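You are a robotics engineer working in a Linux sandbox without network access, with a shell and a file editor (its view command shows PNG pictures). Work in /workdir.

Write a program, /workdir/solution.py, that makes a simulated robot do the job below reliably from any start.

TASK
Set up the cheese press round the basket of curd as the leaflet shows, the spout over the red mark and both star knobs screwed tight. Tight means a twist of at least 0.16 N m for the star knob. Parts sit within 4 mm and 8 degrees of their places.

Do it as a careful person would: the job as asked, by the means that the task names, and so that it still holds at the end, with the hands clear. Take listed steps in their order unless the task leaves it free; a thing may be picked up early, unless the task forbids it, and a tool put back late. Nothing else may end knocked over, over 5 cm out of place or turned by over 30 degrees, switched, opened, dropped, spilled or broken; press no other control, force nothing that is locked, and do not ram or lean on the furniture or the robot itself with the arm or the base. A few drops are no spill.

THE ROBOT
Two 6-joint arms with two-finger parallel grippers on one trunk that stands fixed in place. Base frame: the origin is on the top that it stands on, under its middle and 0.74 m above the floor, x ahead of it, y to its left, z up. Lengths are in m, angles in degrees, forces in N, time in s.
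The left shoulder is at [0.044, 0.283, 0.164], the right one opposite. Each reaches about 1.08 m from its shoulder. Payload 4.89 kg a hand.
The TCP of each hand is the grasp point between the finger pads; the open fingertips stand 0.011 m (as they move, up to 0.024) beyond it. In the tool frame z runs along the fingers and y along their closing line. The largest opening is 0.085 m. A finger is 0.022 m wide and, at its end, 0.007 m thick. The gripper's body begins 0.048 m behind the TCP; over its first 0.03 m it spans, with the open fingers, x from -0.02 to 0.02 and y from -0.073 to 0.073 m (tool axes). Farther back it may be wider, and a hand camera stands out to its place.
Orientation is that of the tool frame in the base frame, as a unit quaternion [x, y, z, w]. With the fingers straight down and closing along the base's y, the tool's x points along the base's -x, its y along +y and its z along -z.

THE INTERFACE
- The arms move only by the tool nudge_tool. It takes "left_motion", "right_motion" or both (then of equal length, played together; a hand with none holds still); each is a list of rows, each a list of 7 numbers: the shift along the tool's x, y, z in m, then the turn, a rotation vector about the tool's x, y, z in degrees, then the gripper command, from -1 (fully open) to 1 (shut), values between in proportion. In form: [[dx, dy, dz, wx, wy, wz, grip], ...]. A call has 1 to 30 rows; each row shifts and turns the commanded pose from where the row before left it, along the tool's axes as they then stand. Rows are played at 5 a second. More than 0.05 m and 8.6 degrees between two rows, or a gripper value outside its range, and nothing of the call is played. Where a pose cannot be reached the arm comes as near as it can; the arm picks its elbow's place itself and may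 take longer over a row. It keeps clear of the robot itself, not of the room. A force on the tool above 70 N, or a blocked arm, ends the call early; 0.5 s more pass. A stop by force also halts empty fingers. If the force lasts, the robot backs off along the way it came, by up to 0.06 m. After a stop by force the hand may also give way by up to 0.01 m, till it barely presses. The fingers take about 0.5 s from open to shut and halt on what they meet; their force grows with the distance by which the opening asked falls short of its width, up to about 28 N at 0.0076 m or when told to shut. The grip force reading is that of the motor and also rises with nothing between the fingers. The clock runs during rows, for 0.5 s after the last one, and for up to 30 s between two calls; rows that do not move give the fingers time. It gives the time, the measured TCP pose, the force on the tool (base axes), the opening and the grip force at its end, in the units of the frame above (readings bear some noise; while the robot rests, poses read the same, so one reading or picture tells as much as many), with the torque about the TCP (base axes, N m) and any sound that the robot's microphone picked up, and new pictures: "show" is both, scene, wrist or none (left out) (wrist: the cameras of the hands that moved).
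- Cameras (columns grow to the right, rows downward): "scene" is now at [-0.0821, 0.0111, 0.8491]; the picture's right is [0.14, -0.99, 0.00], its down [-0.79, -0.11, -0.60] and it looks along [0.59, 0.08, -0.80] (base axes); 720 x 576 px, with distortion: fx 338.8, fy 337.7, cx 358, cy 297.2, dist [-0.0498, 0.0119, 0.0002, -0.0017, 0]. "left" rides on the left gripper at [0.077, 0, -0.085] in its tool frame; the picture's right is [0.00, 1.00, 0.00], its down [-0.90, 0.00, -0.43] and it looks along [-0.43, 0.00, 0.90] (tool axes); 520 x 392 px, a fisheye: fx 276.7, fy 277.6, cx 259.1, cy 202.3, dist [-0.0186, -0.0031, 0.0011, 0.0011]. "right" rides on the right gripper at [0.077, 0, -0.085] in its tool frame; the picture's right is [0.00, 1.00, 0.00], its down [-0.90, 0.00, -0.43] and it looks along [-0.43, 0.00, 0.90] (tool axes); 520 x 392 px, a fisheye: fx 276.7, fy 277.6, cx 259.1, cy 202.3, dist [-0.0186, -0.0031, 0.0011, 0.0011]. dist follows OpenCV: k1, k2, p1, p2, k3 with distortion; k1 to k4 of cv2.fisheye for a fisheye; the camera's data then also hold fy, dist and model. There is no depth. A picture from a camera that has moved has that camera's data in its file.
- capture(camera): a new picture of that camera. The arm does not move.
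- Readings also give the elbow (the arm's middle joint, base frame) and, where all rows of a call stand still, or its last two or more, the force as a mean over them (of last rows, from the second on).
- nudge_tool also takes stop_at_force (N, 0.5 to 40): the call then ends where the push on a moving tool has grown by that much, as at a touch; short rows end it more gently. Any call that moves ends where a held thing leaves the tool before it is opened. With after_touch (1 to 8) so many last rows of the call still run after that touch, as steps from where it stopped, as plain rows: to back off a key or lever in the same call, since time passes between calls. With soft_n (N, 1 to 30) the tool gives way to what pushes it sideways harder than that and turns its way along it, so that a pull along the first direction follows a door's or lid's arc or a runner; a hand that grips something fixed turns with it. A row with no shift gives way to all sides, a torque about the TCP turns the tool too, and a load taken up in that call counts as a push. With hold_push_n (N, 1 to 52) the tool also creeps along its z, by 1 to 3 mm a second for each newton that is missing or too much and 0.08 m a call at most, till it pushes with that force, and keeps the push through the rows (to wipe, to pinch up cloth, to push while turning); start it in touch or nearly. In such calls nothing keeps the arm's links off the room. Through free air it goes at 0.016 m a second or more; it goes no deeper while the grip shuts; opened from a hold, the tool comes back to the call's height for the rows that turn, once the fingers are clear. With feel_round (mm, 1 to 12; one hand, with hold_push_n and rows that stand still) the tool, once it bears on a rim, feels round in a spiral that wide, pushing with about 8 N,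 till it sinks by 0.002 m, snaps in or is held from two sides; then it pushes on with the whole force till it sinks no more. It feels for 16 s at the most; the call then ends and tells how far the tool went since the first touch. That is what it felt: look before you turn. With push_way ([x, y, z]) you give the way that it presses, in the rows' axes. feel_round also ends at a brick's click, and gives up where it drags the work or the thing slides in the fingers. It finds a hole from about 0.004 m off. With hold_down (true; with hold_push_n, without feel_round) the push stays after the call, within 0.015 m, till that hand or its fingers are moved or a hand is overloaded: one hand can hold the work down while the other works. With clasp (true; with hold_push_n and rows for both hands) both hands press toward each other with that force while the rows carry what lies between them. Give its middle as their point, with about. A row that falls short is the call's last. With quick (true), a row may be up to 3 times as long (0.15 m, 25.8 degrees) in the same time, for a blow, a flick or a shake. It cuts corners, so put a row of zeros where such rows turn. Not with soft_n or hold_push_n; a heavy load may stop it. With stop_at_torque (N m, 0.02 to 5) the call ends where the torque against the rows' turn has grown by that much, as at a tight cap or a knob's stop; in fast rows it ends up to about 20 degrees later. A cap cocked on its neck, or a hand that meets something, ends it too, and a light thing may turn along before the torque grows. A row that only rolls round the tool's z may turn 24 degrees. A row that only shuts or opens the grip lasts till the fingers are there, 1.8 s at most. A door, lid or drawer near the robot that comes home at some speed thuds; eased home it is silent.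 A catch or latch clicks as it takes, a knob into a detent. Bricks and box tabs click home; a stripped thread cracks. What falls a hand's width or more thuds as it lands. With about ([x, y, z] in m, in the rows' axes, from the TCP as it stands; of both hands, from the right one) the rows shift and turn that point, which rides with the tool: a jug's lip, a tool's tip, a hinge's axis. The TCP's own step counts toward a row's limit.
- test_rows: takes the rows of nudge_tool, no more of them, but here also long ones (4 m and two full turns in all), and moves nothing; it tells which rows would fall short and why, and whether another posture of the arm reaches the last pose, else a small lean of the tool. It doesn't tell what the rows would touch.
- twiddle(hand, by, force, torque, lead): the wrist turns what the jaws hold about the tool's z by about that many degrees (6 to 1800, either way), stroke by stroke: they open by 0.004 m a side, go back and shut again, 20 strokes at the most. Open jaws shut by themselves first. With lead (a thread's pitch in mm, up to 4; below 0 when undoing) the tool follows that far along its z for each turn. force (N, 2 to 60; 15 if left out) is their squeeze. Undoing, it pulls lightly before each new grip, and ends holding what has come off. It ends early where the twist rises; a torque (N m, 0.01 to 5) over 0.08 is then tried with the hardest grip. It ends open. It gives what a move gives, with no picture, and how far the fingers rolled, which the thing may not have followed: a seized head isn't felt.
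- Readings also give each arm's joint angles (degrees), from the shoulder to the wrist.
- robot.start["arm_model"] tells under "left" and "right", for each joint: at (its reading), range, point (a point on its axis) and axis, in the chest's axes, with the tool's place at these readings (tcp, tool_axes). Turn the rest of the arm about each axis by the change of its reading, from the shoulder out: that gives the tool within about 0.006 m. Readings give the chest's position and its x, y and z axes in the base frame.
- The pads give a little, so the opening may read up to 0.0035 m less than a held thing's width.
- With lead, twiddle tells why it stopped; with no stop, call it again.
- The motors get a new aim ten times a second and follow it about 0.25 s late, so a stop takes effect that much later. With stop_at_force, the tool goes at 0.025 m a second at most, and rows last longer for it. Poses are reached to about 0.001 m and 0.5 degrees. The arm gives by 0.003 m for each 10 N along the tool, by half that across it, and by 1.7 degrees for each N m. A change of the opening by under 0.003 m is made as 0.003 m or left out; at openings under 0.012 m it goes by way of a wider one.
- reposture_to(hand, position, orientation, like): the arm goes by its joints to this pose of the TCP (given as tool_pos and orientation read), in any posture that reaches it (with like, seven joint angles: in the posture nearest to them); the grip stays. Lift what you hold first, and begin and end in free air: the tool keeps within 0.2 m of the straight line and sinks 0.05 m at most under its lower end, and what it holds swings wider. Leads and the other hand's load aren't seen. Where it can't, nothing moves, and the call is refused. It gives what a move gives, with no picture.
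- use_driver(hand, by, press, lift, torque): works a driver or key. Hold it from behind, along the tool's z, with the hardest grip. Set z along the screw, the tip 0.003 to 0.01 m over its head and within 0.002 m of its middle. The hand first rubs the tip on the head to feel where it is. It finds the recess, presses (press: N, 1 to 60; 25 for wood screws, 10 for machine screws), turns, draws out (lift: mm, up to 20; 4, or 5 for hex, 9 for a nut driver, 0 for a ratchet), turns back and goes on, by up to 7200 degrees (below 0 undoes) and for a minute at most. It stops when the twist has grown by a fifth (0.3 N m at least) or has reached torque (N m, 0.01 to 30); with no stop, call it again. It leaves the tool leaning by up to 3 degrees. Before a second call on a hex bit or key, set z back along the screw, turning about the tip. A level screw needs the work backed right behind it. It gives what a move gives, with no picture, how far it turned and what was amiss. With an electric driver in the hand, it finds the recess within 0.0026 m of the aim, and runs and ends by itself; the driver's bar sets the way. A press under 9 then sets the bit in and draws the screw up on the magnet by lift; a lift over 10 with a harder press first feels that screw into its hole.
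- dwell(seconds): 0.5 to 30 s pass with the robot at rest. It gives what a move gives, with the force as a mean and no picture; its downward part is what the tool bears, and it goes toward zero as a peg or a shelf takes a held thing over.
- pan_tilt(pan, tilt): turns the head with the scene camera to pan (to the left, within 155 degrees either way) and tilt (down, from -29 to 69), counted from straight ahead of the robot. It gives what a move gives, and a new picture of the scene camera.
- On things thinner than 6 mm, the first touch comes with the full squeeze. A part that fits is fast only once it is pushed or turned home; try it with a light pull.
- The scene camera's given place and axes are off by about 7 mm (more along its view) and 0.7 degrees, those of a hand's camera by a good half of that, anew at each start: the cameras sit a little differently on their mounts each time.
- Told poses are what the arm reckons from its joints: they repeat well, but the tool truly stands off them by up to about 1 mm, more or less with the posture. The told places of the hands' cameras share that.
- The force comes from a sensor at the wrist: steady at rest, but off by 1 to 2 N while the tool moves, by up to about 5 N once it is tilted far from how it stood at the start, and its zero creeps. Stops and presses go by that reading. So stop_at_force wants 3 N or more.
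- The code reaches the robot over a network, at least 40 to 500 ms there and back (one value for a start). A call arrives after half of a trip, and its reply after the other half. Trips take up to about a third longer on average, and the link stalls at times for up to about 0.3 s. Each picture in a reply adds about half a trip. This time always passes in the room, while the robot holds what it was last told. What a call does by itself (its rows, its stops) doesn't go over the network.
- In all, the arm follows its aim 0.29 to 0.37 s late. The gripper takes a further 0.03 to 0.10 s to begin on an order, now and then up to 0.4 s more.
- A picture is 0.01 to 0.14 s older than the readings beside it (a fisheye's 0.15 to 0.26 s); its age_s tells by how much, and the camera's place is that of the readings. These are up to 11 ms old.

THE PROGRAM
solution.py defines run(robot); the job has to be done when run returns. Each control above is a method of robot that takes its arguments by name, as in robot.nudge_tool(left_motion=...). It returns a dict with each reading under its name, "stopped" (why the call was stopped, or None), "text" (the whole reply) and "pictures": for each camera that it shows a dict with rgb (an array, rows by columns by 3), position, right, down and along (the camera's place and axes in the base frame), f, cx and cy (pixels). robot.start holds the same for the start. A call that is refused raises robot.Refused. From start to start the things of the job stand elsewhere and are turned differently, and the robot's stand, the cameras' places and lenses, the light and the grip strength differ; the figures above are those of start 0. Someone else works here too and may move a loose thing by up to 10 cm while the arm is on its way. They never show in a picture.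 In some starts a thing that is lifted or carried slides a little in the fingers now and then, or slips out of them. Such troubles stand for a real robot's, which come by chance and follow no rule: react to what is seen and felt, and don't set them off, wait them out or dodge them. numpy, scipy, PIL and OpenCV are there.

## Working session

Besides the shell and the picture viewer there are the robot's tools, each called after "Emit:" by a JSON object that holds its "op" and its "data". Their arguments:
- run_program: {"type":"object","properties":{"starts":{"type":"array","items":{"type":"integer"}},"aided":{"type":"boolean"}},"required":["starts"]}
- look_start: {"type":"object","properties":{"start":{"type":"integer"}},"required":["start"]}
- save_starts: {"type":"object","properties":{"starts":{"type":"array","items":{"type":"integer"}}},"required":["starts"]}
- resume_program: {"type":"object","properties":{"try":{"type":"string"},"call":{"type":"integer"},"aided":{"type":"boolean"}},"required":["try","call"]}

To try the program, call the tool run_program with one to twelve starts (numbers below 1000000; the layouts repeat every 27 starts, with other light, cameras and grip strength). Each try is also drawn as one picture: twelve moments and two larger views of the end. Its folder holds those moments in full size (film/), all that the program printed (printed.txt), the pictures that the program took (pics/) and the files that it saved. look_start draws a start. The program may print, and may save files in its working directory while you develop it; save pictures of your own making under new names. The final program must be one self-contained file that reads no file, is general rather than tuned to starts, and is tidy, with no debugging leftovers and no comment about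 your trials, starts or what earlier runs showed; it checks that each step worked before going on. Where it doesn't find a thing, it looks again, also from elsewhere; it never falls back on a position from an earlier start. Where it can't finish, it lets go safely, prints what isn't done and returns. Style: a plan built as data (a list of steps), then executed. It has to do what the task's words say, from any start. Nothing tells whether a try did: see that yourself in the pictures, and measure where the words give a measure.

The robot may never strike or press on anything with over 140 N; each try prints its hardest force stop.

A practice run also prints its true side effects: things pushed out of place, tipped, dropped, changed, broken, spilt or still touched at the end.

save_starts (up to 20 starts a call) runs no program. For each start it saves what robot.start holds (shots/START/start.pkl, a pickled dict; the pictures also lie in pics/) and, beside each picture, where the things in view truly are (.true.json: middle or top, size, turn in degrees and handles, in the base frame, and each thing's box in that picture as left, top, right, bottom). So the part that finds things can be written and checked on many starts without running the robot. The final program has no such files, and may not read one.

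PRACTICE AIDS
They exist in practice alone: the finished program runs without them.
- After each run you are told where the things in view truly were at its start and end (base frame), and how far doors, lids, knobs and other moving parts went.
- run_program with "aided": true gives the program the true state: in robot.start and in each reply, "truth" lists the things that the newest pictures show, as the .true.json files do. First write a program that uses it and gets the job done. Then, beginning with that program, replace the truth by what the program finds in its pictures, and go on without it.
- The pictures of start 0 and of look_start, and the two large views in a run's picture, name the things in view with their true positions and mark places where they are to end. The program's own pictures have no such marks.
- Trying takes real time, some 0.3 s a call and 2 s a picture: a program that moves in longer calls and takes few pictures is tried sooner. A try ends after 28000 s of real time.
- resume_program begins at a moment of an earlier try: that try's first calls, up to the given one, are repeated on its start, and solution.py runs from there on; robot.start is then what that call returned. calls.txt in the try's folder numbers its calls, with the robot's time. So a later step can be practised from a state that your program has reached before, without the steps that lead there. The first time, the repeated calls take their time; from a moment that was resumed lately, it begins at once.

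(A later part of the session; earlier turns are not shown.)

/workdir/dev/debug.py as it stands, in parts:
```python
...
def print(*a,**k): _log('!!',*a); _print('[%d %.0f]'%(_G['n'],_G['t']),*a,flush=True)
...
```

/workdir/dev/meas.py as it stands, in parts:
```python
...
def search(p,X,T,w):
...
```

Emit:
{"op": "run_program", "data": {"starts": [34,41,47,49,51,37,40,42,43,44,46,53], "aided": true}}

```text
start 34: the program ran to its end; ended at 705 s after 327 calls; force stops 0; side effects: none; picture: runs/023_start34/film.png
truly, at the start (base frame, m): cheese press base middle [0.333, 0.012, 0.096], turned 27.0 degrees; whey pan middle [0.188, -0.29, 0.027], turned 139.0 degrees; curd basket middle [0.064, -0.171, 0.061], turned 49.0 degrees; pressing disc middle [0.6, 0.09, 0.039], turned 41.0 degrees; pressing block middle [0.534, 0.165, 0.041], turned 41.0 degrees; cross bar middle [0.642, 0.24, 0.034], turned 131.0 degrees; thrust collar middle [0.182, -0.146, 0.025], turned 49.0 degrees; thrust collar middle [0.129, -0.1, 0.025], turned 49.0 degrees; star knob middle [0.456, 0.209, 0.028], turned 41.0 degrees; star knob middle [0.508, 0.255, 0.028], turned 41.0 degrees; cheese press right board middle [0.586, 0.19, 0.012], turned 41.0 degrees; cheese press leaflet middle [0.165, 0.223, 0.133], turned 45.0 degrees
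truly, at the end (base frame, m): cheese press base middle [0.333, 0.011, 0.096], turned 27.0 degrees; whey pan middle [0.338, -0.003, 0.038], turned 26.0 degrees; curd basket middle [0.331, 0.011, 0.076], turned 17.0 degrees; pressing disc middle [0.331, 0.012, 0.104], turned 65.0 degrees; pressing block middle [0.332, 0.012, 0.118], turned 66.0 degrees; cross bar middle [0.332, 0.011, 0.153], turned -153.0 degrees; thrust collar middle [0.418, 0.053, 0.172], turned 48.0 degrees; thrust collar middle [0.248, -0.032, 0.172], turned 72.0 degrees; star knob middle [0.418, 0.054, 0.201], turned -120.0 degrees; star knob middle [0.248, -0.031, 0.201], turned -111.0 degrees
[83 189] whey pan into the recess, its spout over the red mark: the whey pan does not sit in its place
[327 705] The press is set up.
[327 705] real 909 cpu 16

start 41: the program ran to its end; ended at 574 s after 245 calls; force stops 0; side effects: none; picture: runs/023_start41/film.png
truly, at the start (base frame, m): cheese press base middle [0.363, 0.032, 0.096], turned 47.0 degrees; whey pan middle [0.207, -0.287, 0.027], turned 125.0 degrees; curd basket middle [0.109, -0.172, 0.061], turned 35.0 degrees; pressing disc middle [0.619, 0.103, 0.039], turned 45.0 degrees; pressing block middle [0.548, 0.173, 0.041], turned 45.0 degrees; cross bar middle [0.65, 0.255, 0.034], turned 135.0 degrees; thrust collar middle [0.236, -0.145, 0.025], turned 35.0 degrees; thrust collar middle [0.196, -0.088, 0.025], turned 35.0 degrees; star knob middle [0.466, 0.211, 0.028], turned 45.0 degrees; star knob middle [0.515, 0.261, 0.028], turned 45.0 degrees; cheese press right board middle [0.597, 0.201, 0.012], turned 45.0 degrees; cheese press leaflet middle [0.173, 0.224, 0.133], turned 44.0 degrees
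truly, at the end (base frame, m): cheese press base middle [0.363, 0.032, 0.096], turned 46.0 degrees; whey pan middle [0.374, 0.022, 0.038], turned 46.0 degrees; curd basket middle [0.363, 0.032, 0.076], turned 23.0 degrees; pressing disc middle [0.364, 0.032, 0.104], turned 28.0 degrees; pressing block middle [0.364, 0.032, 0.118], turned 64.0 degrees; cross bar middle [0.363, 0.031, 0.153], turned -133.0 degrees; thrust collar middle [0.297, -0.038, 0.172], turned 48.0 degrees; thrust collar middle [0.429, 0.1, 0.172], turned 21.0 degrees; star knob middle [0.429, 0.1, 0.201], turned -176.0 degrees; star knob middle [0.297, -0.037, 0.201], turned -115.0 degrees
[99 248] pressing block over the disc's peg: the pressing block is not where it was
[245 574] The press is set up.
[245 574] real 743 cpu 15

start 47: the program ran to its end; ended at 438 s after 221 calls; force stops 0; side effects: none; picture: runs/023_start47/film.png
truly, at the start (base frame, m): cheese press base middle [0.355, 0.025, 0.096], turned 32.0 degrees; whey pan middle [0.18, -0.268, 0.027], turned 134.0 degrees; curd basket middle [0.064, -0.171, 0.061], turned 44.0 degrees; pressing disc middle [0.588, 0.131, 0.039], turned 41.0 degrees; pressing block middle [0.523, 0.207, 0.041], turned 41.0 degrees; cross bar middle [0.631, 0.281, 0.034], turned 131.0 degrees; thrust collar middle [0.185, -0.123, 0.025], turned 44.0 degrees; thrust collar middle [0.136, -0.073, 0.025], turned 44.0 degrees; star knob middle [0.444, 0.251, 0.028], turned 41.0 degrees; star knob middle [0.497, 0.297, 0.028], turned 41.0 degrees; cheese press right board middle [0.574, 0.231, 0.012], turned 41.0 degrees; cheese press leaflet middle [0.165, 0.257, 0.133], turned 55.0 degrees
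truly, at the end (base frame, m): cheese press base middle [0.354, 0.024, 0.096], turned 31.0 degrees; whey pan middle [0.363, 0.011, 0.038], turned 31.0 degrees; curd basket middle [0.356, 0.025, 0.076], turned 21.0 degrees; pressing disc middle [0.356, 0.026, 0.104], turned 69.0 degrees; pressing block middle [0.356, 0.026, 0.118], turned 42.0 degrees; cross bar middle [0.354, 0.025, 0.153], turned 32.0 degrees; thrust collar middle [0.273, -0.025, 0.172], turned 46.0 degrees; thrust collar middle [0.435, 0.074, 0.172], turned -9.0 degrees; star knob middle [0.435, 0.074, 0.201], turned -115.0 degrees; star knob middle [0.273, -0.025, 0.201], turned -116.0 degrees
[221 438] The press is set up.
[221 438] real 594 cpu 15

start 49: the program ran to its end; ended at 423 s after 217 calls; force stops 0; side effects: none; picture: runs/023_start49/film.png
truly, at the start (base frame, m): cheese press base middle [0.321, 0.06, 0.096], turned 31.0 degrees; whey pan middle [0.156, -0.264, 0.027], turned 130.0 degrees; curd basket middle [0.048, -0.159, 0.061], turned 40.0 degrees; pressing disc middle [0.597, 0.142, 0.039], turned 42.0 degrees; pressing block middle [0.53, 0.216, 0.041], turned 42.0 degrees; cross bar middle [0.636, 0.292, 0.034], turned 132.0 degrees; thrust collar middle [0.172, -0.12, 0.025], turned 40.0 degrees; thrust collar middle [0.127, -0.066, 0.025], turned 40.0 degrees; star knob middle [0.45, 0.258, 0.028], turned 42.0 degrees; star knob middle [0.502, 0.305, 0.028], turned 42.0 degrees; cheese press leaflet middle [0.151, 0.241, 0.133], turned 53.0 degrees; cheese press right board middle [0.58, 0.241, 0.012], turned 42.0 degrees
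truly, at the end (base frame, m): cheese press base middle [0.32, 0.059, 0.096], turned 31.0 degrees; whey pan middle [0.328, 0.047, 0.038], turned 30.0 degrees; curd basket middle [0.32, 0.061, 0.076], turned 13.0 degrees; pressing disc middle [0.321, 0.061, 0.104], turned 71.0 degrees; pressing block middle [0.322, 0.061, 0.118], turned 74.0 degrees; cross bar middle [0.319, 0.059, 0.153], turned 31.0 degrees; thrust collar middle [0.238, 0.01, 0.172], turned 71.0 degrees; thrust collar middle [0.401, 0.107, 0.172], turned -112.0 degrees; star knob middle [0.401, 0.107, 0.201], turned -108.0 degrees; star knob middle [0.238, 0.011, 0.201], turned -109.0 degrees
[217 423] The press is set up.
[217 423] real 571 cpu 15

start 51: the program ran to its end; ended at 500 s after 236 calls; force stops 0; side effects: none; picture: runs/023_start51/film.png
truly, at the start (base frame, m): cheese press base middle [0.366, 0.048, 0.096], turned 36.0 degrees; whey pan middle [0.173, -0.266, 0.027], turned 129.0 degrees; curd basket middle [0.067, -0.158, 0.061], turned 39.0 degrees; pressing disc middle [0.597, 0.149, 0.039], turned 48.0 degrees; pressing block middle [0.523, 0.217, 0.041], turned 48.0 degrees; cross bar middle [0.622, 0.303, 0.034], turned 138.0 degrees; thrust collar middle [0.192, -0.122, 0.025], turned 39.0 degrees; thrust collar middle [0.148, -0.068, 0.025], turned 39.0 degrees; star knob middle [0.44, 0.252, 0.028], turned 48.0 degrees; star knob middle [0.487, 0.304, 0.028], turned 48.0 degrees; cheese press leaflet middle [0.172, 0.261, 0.133], turned 52.0 degrees; cheese press right board middle [0.571, 0.247, 0.012], turned 48.0 degrees
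truly, at the end (base frame, m): cheese press base middle [0.366, 0.046, 0.096], turned 36.0 degrees; whey pan middle [0.374, 0.033, 0.038], turned 36.0 degrees; curd basket middle [0.365, 0.046, 0.076], turned 19.0 degrees; pressing disc middle [0.365, 0.046, 0.104], turned 80.0 degrees; pressing block middle [0.366, 0.046, 0.118], turned 51.0 degrees; cross bar middle [0.365, 0.046, 0.153], turned -144.0 degrees; thrust collar middle [0.288, -0.01, 0.172], turned 44.0 degrees; thrust collar middle [0.442, 0.101, 0.172], turned 45.0 degrees; star knob middle [0.289, -0.01, 0.201], turned -111.0 degrees; star knob middle [0.443, 0.102, 0.201], turned -117.0 degrees
[117 260] cross bar over both rods: the right arm did not arrive (stopped in row 4 (right hand): the held thing left the tool; the commanded pose is now the measured one)
[236 499] The press is set up.
[236 499] real 644 cpu 15

start 37: the program ran to its end; ended at 477 s after 231 calls; force stops 0; side effects: none; picture: runs/023_start37/film.png
truly, at the start (base frame, m): cheese press base middle [0.505, 0.087, 0.096], turned 94.0 degrees; whey pan middle [0.62, -0.228, 0.027], turned -178.0 degrees; curd basket middle [0.47, -0.248, 0.061], turned 92.0 degrees; pressing disc middle [0.605, 0.328, 0.039], turned 85.0 degrees; pressing block middle [0.505, 0.337, 0.041], turned 85.0 degrees; cross bar middle [0.531, 0.465, 0.034], turned 175.0 degrees; thrust collar middle [0.516, -0.126, 0.025], turned 92.0 degrees; thrust collar middle [0.446, -0.128, 0.025], turned 92.0 degrees; star knob middle [0.418, 0.314, 0.028], turned 85.0 degrees; star knob middle [0.424, 0.383, 0.028], turned 85.0 degrees; cheese press right board middle [0.525, 0.39, 0.012], turned 85.0 degrees; cheese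 press left board middle [0.549, -0.2, 0.014], turned 92.0 degrees; cheese press leaflet middle [0.213, 0.113, 0.133], turned 87.0 degrees
truly, at the end (base frame, m): 
[168 368] first thrust collar onto its rod: the left arm did not arrive (stopped in row 4 (left hand): the held thing left the tool; the commanded pose is now the measured one)
[180 388] first thrust collar onto its rod: the left arm did not arrive (stopped in row 12 (left hand): the held thing left the tool; the commanded pose is now the measured one)
[180 388] first thrust collar onto its rod: the thrust collar cannot be reached
[212 442] second thrust collar onto its rod: the thrust collar cannot be reached
[214 445] second thrust collar onto its rod: the thrust collar cannot be reached
[216 449] second thrust collar onto its rod: the thrust collar cannot be reached
[218 452] second thrust collar onto its rod: the thrust collar cannot be reached
[220 456] second thrust collar onto its rod: the thrust collar cannot be reached
[222 459] second thrust collar onto its rod: the thrust collar cannot be reached
[224 462] second thrust collar onto its rod: the thrust collar cannot be reached
[226 466] second thrust collar onto its rod: the thrust collar cannot be reached
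[228 469] second thrust collar onto its rod: the thrust collar cannot be reached
[230 473] second thrust collar onto its rod: the thrust collar cannot be reached
[231 477] Not done: second thrust collar onto its rod; first star knob onto its rod; second star knob onto its rod
[231 477] real 589 cpu 38

start 40: the program ran to its end; ended at 518 s after 246 calls; force stops 0; side effects: none; picture: runs/023_start40/film.png
truly, at the start (base frame, m): cheese press base middle [0.518, 0.084, 0.096], turned 85.0 degrees; whey pan middle [0.621, -0.223, 0.027], turned -176.0 degrees; curd basket middle [0.472, -0.248, 0.061], turned 94.0 degrees; pressing disc middle [0.6, 0.312, 0.039], turned 85.0 degrees; pressing block middle [0.501, 0.321, 0.041], turned 85.0 degrees; cross bar middle [0.528, 0.449, 0.034], turned 175.0 degrees; thrust collar middle [0.514, -0.125, 0.025], turned 94.0 degrees; thrust collar middle [0.444, -0.129, 0.025], turned 94.0 degrees; star knob middle [0.413, 0.299, 0.028], turned 85.0 degrees; star knob middle [0.42, 0.368, 0.028], turned 85.0 degrees; cheese press right board middle [0.521, 0.374, 0.012], turned 85.0 degrees; cheese press left board middle [0.549, -0.198, 0.014], turned 94.0 degrees; cheese press leaflet middle [0.216, 0.078, 0.133], turned 98.0 degrees
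truly, at the end (base frame, m): cheese press base middle [0.517, 0.085, 0.096], turned 86.0 degrees; whey pan middle [0.531, 0.084, 0.038], turned 86.0 degrees; curd basket middle [0.516, 0.086, 0.076], turned 153.0 degrees; pressing disc middle [0.516, 0.086, 0.104], turned 46.0 degrees; pressing block middle [0.517, 0.086, 0.118], turned 48.0 degrees; cross bar middle [0.517, 0.086, 0.153], turned 85.0 degrees; thrust collar middle [0.509, -0.01, 0.172], turned 69.0 degrees; thrust collar middle [0.524, 0.18, 0.172], turned 108.0 degrees; star knob middle [0.524, 0.18, 0.201], turned -107.0 degrees; star knob middle [0.51, -0.01, 0.201], turned 171.0 degrees
[246 517] The press is set up.
[246 517] real 653 cpu 21

start 42: the program ran to its end; ended at 734 s after 497 calls; force stops 0; side effects: none; picture: runs/023_start42/film.png
truly, at the start (base frame, m): cheese press base middle [0.346, 0.067, 0.096], turned 44.0 degrees; whey pan middle [0.202, -0.234, 0.027], turned 130.0 degrees; curd basket middle [0.094, -0.128, 0.061], turned 40.0 degrees; pressing disc middle [0.593, 0.134, 0.039], turned 47.0 degrees; pressing block middle [0.52, 0.202, 0.041], turned 47.0 degrees; cross bar middle [0.619, 0.288, 0.034], turned 137.0 degrees; thrust collar middle [0.219, -0.09, 0.025], turned 40.0 degrees; thrust collar middle [0.174, -0.036, 0.025], turned 40.0 degrees; star knob middle [0.437, 0.238, 0.028], turned 47.0 degrees; star knob middle [0.484, 0.289, 0.028], turned 47.0 degrees; cheese press leaflet middle [0.177, 0.257, 0.133], turned 43.0 degrees
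truly, at the end (base frame, m): cheese press base middle [0.346, 0.067, 0.096], turned 42.0 degrees; whey pan middle [0.355, 0.056, 0.038], turned 41.0 degrees; curd basket middle [0.344, 0.069, 0.076], turned 19.0 degrees; pressing disc middle [0.345, 0.069, 0.104], turned 86.0 degrees; pressing block middle [0.345, 0.069, 0.118], turned 25.0 degrees; cross bar middle [0.345, 0.068, 0.153], turned -138.0 degrees; thrust collar middle [0.416, 0.131, 0.172], turned 48.0 degrees; thrust collar middle [0.275, 0.003, 0.172], turned 1.0 degrees; star knob middle [0.416, 0.131, 0.201], turned 8.0 degrees; star knob middle [0.275, 0.004, 0.202], turned -111.0 degrees; cheese press leaflet middle [0.177, 0.257, 0.133], turned 43.0 degrees
[261 414] first thrust collar onto its rod: the thrust collar does not go in
[469 676] second star knob onto its rod: the star knob is not where it was
[497 734] The press is set up.
[497 734] real 1039 cpu 19

start 43: the program ran to its end; ended at 254 s after 102 calls; force stops 0; side effects: none; picture: runs/023_start43/film.png
truly, at the start (base frame, m): cheese press base middle [0.496, 0.09, 0.096], turned 92.0 degrees; whey pan middle [0.624, -0.209, 0.027], turned -178.0 degrees; curd basket middle [0.474, -0.228, 0.061], turned 92.0 degrees; pressing disc middle [0.633, 0.317, 0.039], turned 94.0 degrees; pressing block middle [0.533, 0.309, 0.041], turned 94.0 degrees; cross bar middle [0.539, 0.44, 0.034], turned -176.0 degrees; thrust collar middle [0.521, -0.107, 0.025], turned 92.0 degrees; thrust collar middle [0.451, -0.108, 0.025], turned 92.0 degrees; star knob middle [0.45, 0.273, 0.028], turned 94.0 degrees; star knob middle [0.445, 0.343, 0.028], turned 94.0 degrees; cheese press left board middle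 [0.553, -0.181, 0.014], turned 92.0 degrees; cheese press right board middle [0.544, 0.365, 0.012], turned 94.0 degrees; cheese press leaflet middle [0.214, 0.051, 0.133], turned 97.0 degrees
truly, at the end (base frame, m): cheese press base middle [0.496, 0.09, 0.096], turned 92.0 degrees; whey pan middle [0.565, -0.335, 0.023], turned -176.0 degrees; curd basket middle [0.474, -0.228, 0.061], turned 92.0 degrees; pressing disc middle [0.633, 0.317, 0.039], turned 94.0 degrees; pressing block middle [0.533, 0.309, 0.041], turned 94.0 degrees; cross bar middle [0.539, 0.44, 0.034], turned -176.0 degrees; thrust collar middle [0.521, -0.107, 0.025], turned 92.0 degrees; thrust collar middle [0.451, -0.108, 0.025], turned 92.0 degrees; star knob middle [0.45, 0.273, 0.028], turned 94.0 degrees; star knob middle [0.445, 0.343, 0.028], turned 94.0 degrees
[48 107] whey pan into the recess, its spout over the red mark: the right arm did not arrive (stopped in row 6 (right hand): the held thing left the tool; the commanded pose is now the measured one)
[53 122] whey pan into the recess, its spout over the red mark: the whey pan is not where it was
[60 139] whey pan into the recess, its spout over the red mark: the whey pan is not where it was
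[67 156] whey pan into the recess, its spout over the red mark: the whey pan is not where it was
[72 171] whey pan into the recess, its spout over the red mark: the whey pan is not where it was
[77 186] whey pan into the recess, its spout over the red mark: the whey pan is not where it was
[84 203] whey pan into the recess, its spout over the red mark: the whey pan is not where it was
[89 217] whey pan into the recess, its spout over the red mark: the whey pan is not where it was
[96 234] whey pan into the recess, its spout over the red mark: the whey pan is not where it was
[101 248] whey pan into the recess, its spout over the red mark: the whey pan is not where it was
[102 254] Not done: whey pan into the recess, its spout over the red mark; curd basket onto the pan; pressing disc into the basket; pressing block over the disc's peg; cross bar over both rods; first thrust collar onto its rod; second thrust collar onto its rod; first star knob onto its rod; second star knob onto its rod
[102 254] real 284 cpu 22

start 44: the program ran to its end; ended at 507 s after 235 calls; force stops 0; side effects: none; picture: runs/023_start44/film.png
truly, at the start (base frame, m): cheese press base middle [0.379, 0.013, 0.096], turned 50.0 degrees; whey pan middle [0.207, -0.282, 0.027], turned 128.0 degrees; curd basket middle [0.103, -0.172, 0.061], turned 38.0 degrees; pressing disc middle [0.658, 0.111, 0.039], turned 50.0 degrees; pressing block middle [0.582, 0.175, 0.041], turned 50.0 degrees; cross bar middle [0.678, 0.265, 0.034], turned 140.0 degrees; thrust collar middle [0.229, -0.139, 0.025], turned 38.0 degrees; thrust collar middle [0.186, -0.083, 0.025], turned 38.0 degrees; star knob middle [0.498, 0.208, 0.028], turned 50.0 degrees; star knob middle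 [0.543, 0.261, 0.028], turned 50.0 degrees; cheese press right board middle [0.629, 0.208, 0.012], turned 50.0 degrees; cheese press leaflet middle [0.191, 0.226, 0.133], turned 47.0 degrees
truly, at the end (base frame, m): cheese press base middle [0.377, 0.011, 0.096], turned 50.0 degrees; whey pan middle [0.39, 0.002, 0.038], turned 50.0 degrees; curd basket middle [0.379, 0.012, 0.076], turned 34.0 degrees; pressing disc middle [0.38, 0.013, 0.104], turned 37.0 degrees; pressing block middle [0.38, 0.013, 0.118], turned 64.0 degrees; cross bar middle [0.377, 0.011, 0.153], turned -130.0 degrees; thrust collar middle [0.316, -0.062, 0.172], turned 40.0 degrees; thrust collar middle [0.439, 0.084, 0.172], turned 4.0 degrees; star knob middle [0.438, 0.084, 0.201], turned -59.0 degrees; star knob middle [0.316, -0.062, 0.201], turned -118.0 degrees
[88 208] pressing block over the disc's peg: the pressing block is not where it was
[121 274] cross bar over both rods: the right arm did not arrive (stopped in row 6 (right hand): the held thing left the tool; the commanded pose is now the measured one)
[235 507] The press is set up.
[235 507] real 661 cpu 16

start 46: the program ran to its end; ended at 535 s after 268 calls; force stops 0; side effects: none; picture: runs/023_start46/film.png
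truly, at the start (base frame, m): cheese press base middle [0.482, 0.092, 0.096], turned 103.0 degrees; whey pan middle [0.62, -0.242, 0.027], turned -176.0 degrees; curd basket middle [0.472, -0.268, 0.061], turned 94.0 degrees; pressing disc middle [0.627, 0.353, 0.039], turned 95.0 degrees; pressing block middle [0.528, 0.345, 0.041], turned 95.0 degrees; cross bar middle [0.532, 0.475, 0.034], turned -175.0 degrees; thrust collar middle [0.513, -0.144, 0.025], turned 94.0 degrees; thrust collar middle [0.443, -0.149, 0.025], turned 94.0 degrees; star knob middle [0.446, 0.308, 0.028], turned 95.0 degrees; star knob middle [0.44, 0.377, 0.028], turned 95.0 degrees; cheese press right board middle [0.538, 0.401, 0.012], turned 95.0 degrees; cheese press left board middle [0.548, -0.217, 0.014], turned 94.0 degrees; cheese press leaflet middle [0.227, 0.067, 0.133], turned 91.0 degrees
truly, at the end (base frame, m): cheese press base middle [0.481, 0.093, 0.096], turned 104.0 degrees; whey pan middle [0.496, 0.098, 0.038], turned 105.0 degrees; curd basket middle [0.481, 0.095, 0.076], turned 173.0 degrees; pressing disc middle [0.481, 0.094, 0.104], turned 79.0 degrees; pressing block middle [0.481, 0.094, 0.118], turned 77.0 degrees; cross bar middle [0.481, 0.093, 0.153], turned 105.0 degrees; thrust collar middle [0.505, 0.001, 0.172], turned 107.0 degrees; thrust collar middle [0.459, 0.185, 0.172], turned 102.0 degrees; star knob middle [0.459, 0.185, 0.201], turned -51.0 degrees; star knob middle [0.504, 0.001, 0.201], turned 176.0 degrees
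[130 273] pressing block over the disc's peg: the left arm did not arrive (stopped in row 6 (left hand): the held thing left the tool; the commanded pose is now the measured one)
[268 535] The press is set up.
[268 535] real 686 cpu 22

start 53: the program ran to its end; ended at 555 s after 250 calls; force stops 0; side effects: none; picture: runs/023_start53/film.png
truly, at the start (base frame, m): cheese press base middle [0.514, 0.093, 0.096], turned 97.0 degrees; whey pan middle [0.625, -0.245, 0.027], turned 180.0 degrees; curd basket middle [0.475, -0.26, 0.061], turned 90.0 degrees; pressing disc middle [0.629, 0.341, 0.039], turned 95.0 degrees; pressing block middle [0.53, 0.332, 0.041], turned 95.0 degrees; cross bar middle [0.532, 0.462, 0.034], turned -175.0 degrees; thrust collar middle [0.525, -0.14, 0.025], turned 90.0 degrees; thrust collar middle [0.455, -0.139, 0.025], turned 90.0 degrees; star knob middle [0.448, 0.294, 0.028], turned 95.0 degrees; star knob middle [0.441, 0.363, 0.028], turned 95.0 degrees; cheese press left board middle [0.555, -0.215, 0.014], turned 90.0 degrees; cheese press leaflet middle [0.197, 0.064, 0.133], turned 100.0 degrees; cheese press right board middle [0.539, 0.388, 0.012], turned 95.0 degrees
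truly, at the end (base frame, m): cheese press base middle [0.512, 0.092, 0.096], turned 97.0 degrees; whey pan middle [0.526, 0.094, 0.038], turned 98.0 degrees; curd basket middle [0.511, 0.092, 0.076], turned 160.0 degrees; pressing disc middle [0.511, 0.092, 0.104], turned 68.0 degrees; pressing block middle [0.511, 0.092, 0.118], turned 68.0 degrees; cross bar middle [0.511, 0.092, 0.153], turned 97.0 degrees; thrust collar middle [0.5, 0.186, 0.172], turned 93.0 degrees; thrust collar middle [0.523, -0.003, 0.172], turned 94.0 degrees; star knob middle [0.5, 0.186, 0.201], turned -50.0 degrees; star knob middle [0.523, -0.003, 0.201], turned 174.0 degrees
[96 230] pressing disc into the basket: the pressing disc is not where it was
[250 555] The press is set up.
[250 555] real 686 cpu 21
```

```bash
cd /workdir/dev; python3 drops.py 23; cat > seg.py <<'E'
import re,sys
# seg.py RUN.START from to [regex]
r,s=sys.argv[1].split('.'); a,b=map(int,sys.argv[2:4]); pat=sys.argv[4] if len(sys.argv)>4 else '.'
for l in open('/workdir/runs/%03d_start%s/log.txt'%(int(r),s)):
    m=re.match(r'\[(\d+) ',l)
    if m and a<=int(m[1])<=b and re.search(pat,l): print(re.sub(' +',' ',l.rstrip()).replace("'stop_at_force': ",'')[:int(sys.argv[5]) if len(sys.argv)>5 else 150])
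E
python3 seg.py 23.34 36 83 'T whey|TOUCH|fit whey.* 1 .*t0.0|!!' | head -40; python3 seg.py 23.42 140 200 'T thrust|TOUCH|fit press |take' | head -24
```

```text
023_start37 167 thrust collar dt 3.7 tool moved [0.005 0.03  0.093] -> None
[37 107] T whey pan [0.342, -0.001, 0.045] 31.0 6 [0.025, 0.065]
[40 113] r nudge 9 {4.0} [0.3857, -0.019, 0.0679] F [-0.5, 0.3, 0.1] Mz -0.06 gap 0.0036 TOUCH
[43 117] T whey pan [0.343, -0.003, 0.054] 34.0 4 [0.036, 0.072]
[45 122] r nudge 8 {4.0} [0.3855, -0.0197, 0.0682] F [-0.4, 0.9, -1.4] Mz -0.03 gap 0.0036 TOUCH
[48 126] T whey pan [0.343, -0.004, 0.054] 33.0 4 [0.037, 0.071]
[50 130] r nudge 8 {4.0} [0.3882, -0.0179, 0.0704] F [-0.3, 0.2, -1.3] Mz -0.02 gap 0.0036 TOUCH
[53 134] T whey pan [0.344, -0.002, 0.054] 34.0 4 [0.037, 0.072]
[55 139] r nudge 9 {4.0} [0.3858, -0.0171, 0.068] F [-0.4, 0.2, 0.6] Mz 0.0 gap 0.0036 TOUCH
[58 143] T whey pan [0.342, -0.002, 0.053] 32.0 2 [0.038, 0.068]
[60 147] r nudge 9 {4.0} [0.3848, -0.0164, 0.0682] F [0.9, -0.3, 0.5] Mz -0.01 gap 0.0036 TOUCH
[63 152] T whey pan [0.342, -0.001, 0.053] 34.0 3 [0.037, 0.069]
[66 157] r nudge 8 {4.0} [0.3833, -0.0206, 0.0682] F [0.3, 0.0, 0.1] Mz -0.04 gap 0.0036 TOUCH
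[69 161] T whey pan [0.341, -0.001, 0.053] 31.0 2 [0.039, 0.066]
[71 165] r nudge 9 {4.0} [0.3866, -0.0202, 0.0687] F [-0.6, 0.5, -1.5] Mz -0.02 gap 0.0036 TOUCH
[74 170] T whey pan [0.343, -0.002, 0.054] 33.0 1 [0.041, 0.067]
[76 174] r nudge 9 {4.0} [0.3886, -0.0178, 0.0709] F [-0.3, 0.1, -0.9] Mz 0.01 gap 0.0036 TOUCH
[79 180] T whey pan [0.342, -0.001, 0.038] 34.0 0 [0.027, 0.049]
[79 180] fit whey pan 1 (0.3331,0.0121,0.0273,y-61.1,t0.0) d [ 0.9 -0.3 0.3] q0.75 s1.00 NOSPOUT
[81 184] fit whey pan 1 (0.3332,0.0120,0.0271,y-63.0,t0.0) d [ 0.7 -0.8 0.1] q0.79 s1.00 NOSPOUT
[83 189] fit whey pan 1 (0.3332,0.0125,0.0273,y-64.4,t0.0) d [ 0.8 -0.2 0.3] q0.73 s1.00 NOSPOUT
[83 189] !! whey pan into the recess, its spout over the red mark: the whey pan does not sit in its place
[141 283] T thrust collar [0.278, 0.002, 0.208] 24.0 0 [0.199, 0.217]
[141 283] fit press 2 (0.3458,0.0672,0.0000,y43.6,t0.0) d [ 0.1 -0.1 0. ] q0.78 s0.49
[143 286] r nudge 16 {4.0} [0.2771, 0.0017, 0.2154] F [0.1, -0.7, -0.1] Mz 0.0 gap 0.0259 TOUCH
[146 289] T thrust collar [0.278, 0.003, 0.209] 24.0 0 [0.199, 0.218]
[146 289] fit press 1 (0.3427,0.0640,-0.0000,y43.6,t0.0) d [-3.2 -3.1 -0. ] q0.69 s0.47
[151 294] r nudge 17 {4.0} [0.2747, -0.0013, 0.2175] F [0.9, -0.4, 0.7] Mz -0.02 gap 0.0259 TOUCH
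[154 297] T thrust collar [0.274, -0.001, 0.208] 25.0 0 [0.199, 0.217]
[154 297] fit press 1 (0.3417,0.0632,-0.0001,y43.6,t0.0) d [-1. -0.8 -0.1] q0.73 s0.44
[159 302] r nudge 16 {4.0} [0.2735, -0.0007, 0.2173] F [0.4, -0.5, 0.3] Mz -0.02 gap 0.0259 TOUCH
[162 305] fit press 1 (0.3425,0.0632,-0.0000,y43.5,t0.0) d [ 0.8 -0.1 -0. ] q0.74 s0.41
[165 308] r nudge 16 {4.0} [0.2739, -0.0002, 0.2174] F [0.4, -0.4, 1.0] Mz -0.02 gap 0.0259 TOUCH
[168 311] T thrust collar [0.274, -0.002, 0.208] 16.0 1 [0.199, 0.218]
[168 311] fit press 1 (0.3419,0.0632,-0.0001,y43.6,t0.0) d [-0.5 0.1 -0.1] q0.75 s0.43
[171 314] r nudge 16 {4.0} [0.2726, -0.0012, 0.2172] F [0.2, 0.1, 0.3] Mz -0.02 gap 0.0255 TOUCH
[174 317] T thrust collar [0.274, -0.002, 0.209] 16.0 1 [0.2, 0.218]
[174 317] fit press 1 (0.3421,0.0632,-0.0000,y43.6,t0.0) d [ 0.1 -0. -0. ] q0.76 s0.42
[179 322] r nudge 16 {4.0} [0.2729, -0.002, 0.2173] F [0.7, 0.2, 0.1] Mz 0.0 gap 0.0255 TOUCH
[182 325] T thrust collar [0.274, 0.0, 0.209] 15.0 0 [0.2, 0.218]
[182 325] fit press 1 (0.3423,0.0636,-0.0001,y43.5,t0.0) d [ 0.3 0.4 -0.1] q0.71 s0.41
[186 329] r nudge 16 {4.0} [0.274, -0.0026, 0.2169] F [0.0, -0.3, 1.0] Mz 0.0 gap 0.0255 TOUCH
[189 332] T thrust collar [0.274, -0.001, 0.209] 16.0 1 [0.199, 0.218]
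[189 332] fit press 1 (0.3421,0.0636,-0.0001,y43.6,t0.0) d [-0.2 0. -0.1] q0.74 s0.43
[191 335] r nudge 16 {4.0} [0.275, -0.0024, 0.217] F [0.9, -0.2, 0.4] Mz -0.01 gap 0.0255 TOUCH
[194 338] T thrust collar [0.275, -0.001, 0.208] 15.0 0 [0.199, 0.217]Traceback (most recent call last):
  File "/workdir/dev/drops.py", line 11, in <module>
    before=min((t for c in C[j-6:j] for t in c[3].get('truth') or [] if t['name']==part),key=lambda t:np.linalg.norm(t['centre']-p0))
ValueError: min() iterable argument is empty
```

```bash
cd /workdir/dev; sed -i "s/for c in C\[j-6:j\] for t/for c in C[:j][::-1] for t/; s/before=min((t for c in C\[:j\]\[::-1\] for t in c\[3\].get('truth') or \[\] if t\['name'\]==part),key=lambda t:np.linalg.norm(t\['centre'\]-p0))/before=min([t for c in C[:j][::-1] for t in c[3].get('truth') or [] if t['name']==part][:4],key=lambda t:np.linalg.norm(t['centre']-p0))/" drops.py; python3 drops.py 23; python3 rv.py 23.42 146:press 154:press; python3 seg.py 23.37 160 212 'T thrust|!!|take|loose' 200
```

```text
023_start37 167 thrust collar dt 3.7 tool moved [0.005 0.03  0.093] -> None
023_start37 179 thrust collar dt 4.9 tool moved [0.031 0.047 0.22 ] -> None
023_start43 47 whey pan dt 3.9 tool moved [0.002 0.006 0.193] -> (array([-0.059, -0.126, -0.004]), 'tilt', 9, [-0.001, 0.046])
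023_start44 120 cross bar dt 2.4 tool moved [-0.004 -0.004  0.043] -> (array([-0.001,  0.001,  0.   ]), 'tilt', 0, [0.024, 0.044])
023_start46 129 pressing block dt 1.6 tool moved [-0.001  0.     0.039] -> (array([-0.004, -0.006,  0.   ]), 'tilt', 0, [0.016, 0.066])
023_start51 116 cross bar dt 3.7 tool moved [-0.018 -0.021  0.133] -> (array([-0.006, -0.004,  0.   ]), 'tilt', 0, [0.024, 0.044])
[168 368] !! first thrust collar onto its rod: the left arm did not arrive (stopped in row 4 (left hand): the held thing left the tool; the commanded pose is now the measured one)
[168 368] > take left thrust collar (0.4481,-0.1281,0.0425,y150.1,t0.0) lean 0 spin 270 score 0.055
[171 372] loose collar(448,-128,16) knob(425,383,16) knob(419,315,16) collar(519,-51,0)
[180 388] !! first thrust collar onto its rod: the left arm did not arrive (stopped in row 12 (left hand): the held thing left the tool; the commanded pose is now the measured one)
[180 388] !! first thrust collar onto its rod: the thrust collar cannot be reached
[182 391] loose knob(425,383,16) knob(419,315,16) collar(519,-88,16) collar(515,-49,16)
[182 391] > take left thrust collar (0.5190,-0.0879,0.0425,y-120.0,t0.0) lean 0 spin 180 score 0.039
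[185 397] loose knob(425,383,16) knob(419,315,16) collar(519,-88,16) collar(515,-49,16)
[212 442] !! second thrust collar onto its rod: the thrust collar cannot be reached
```

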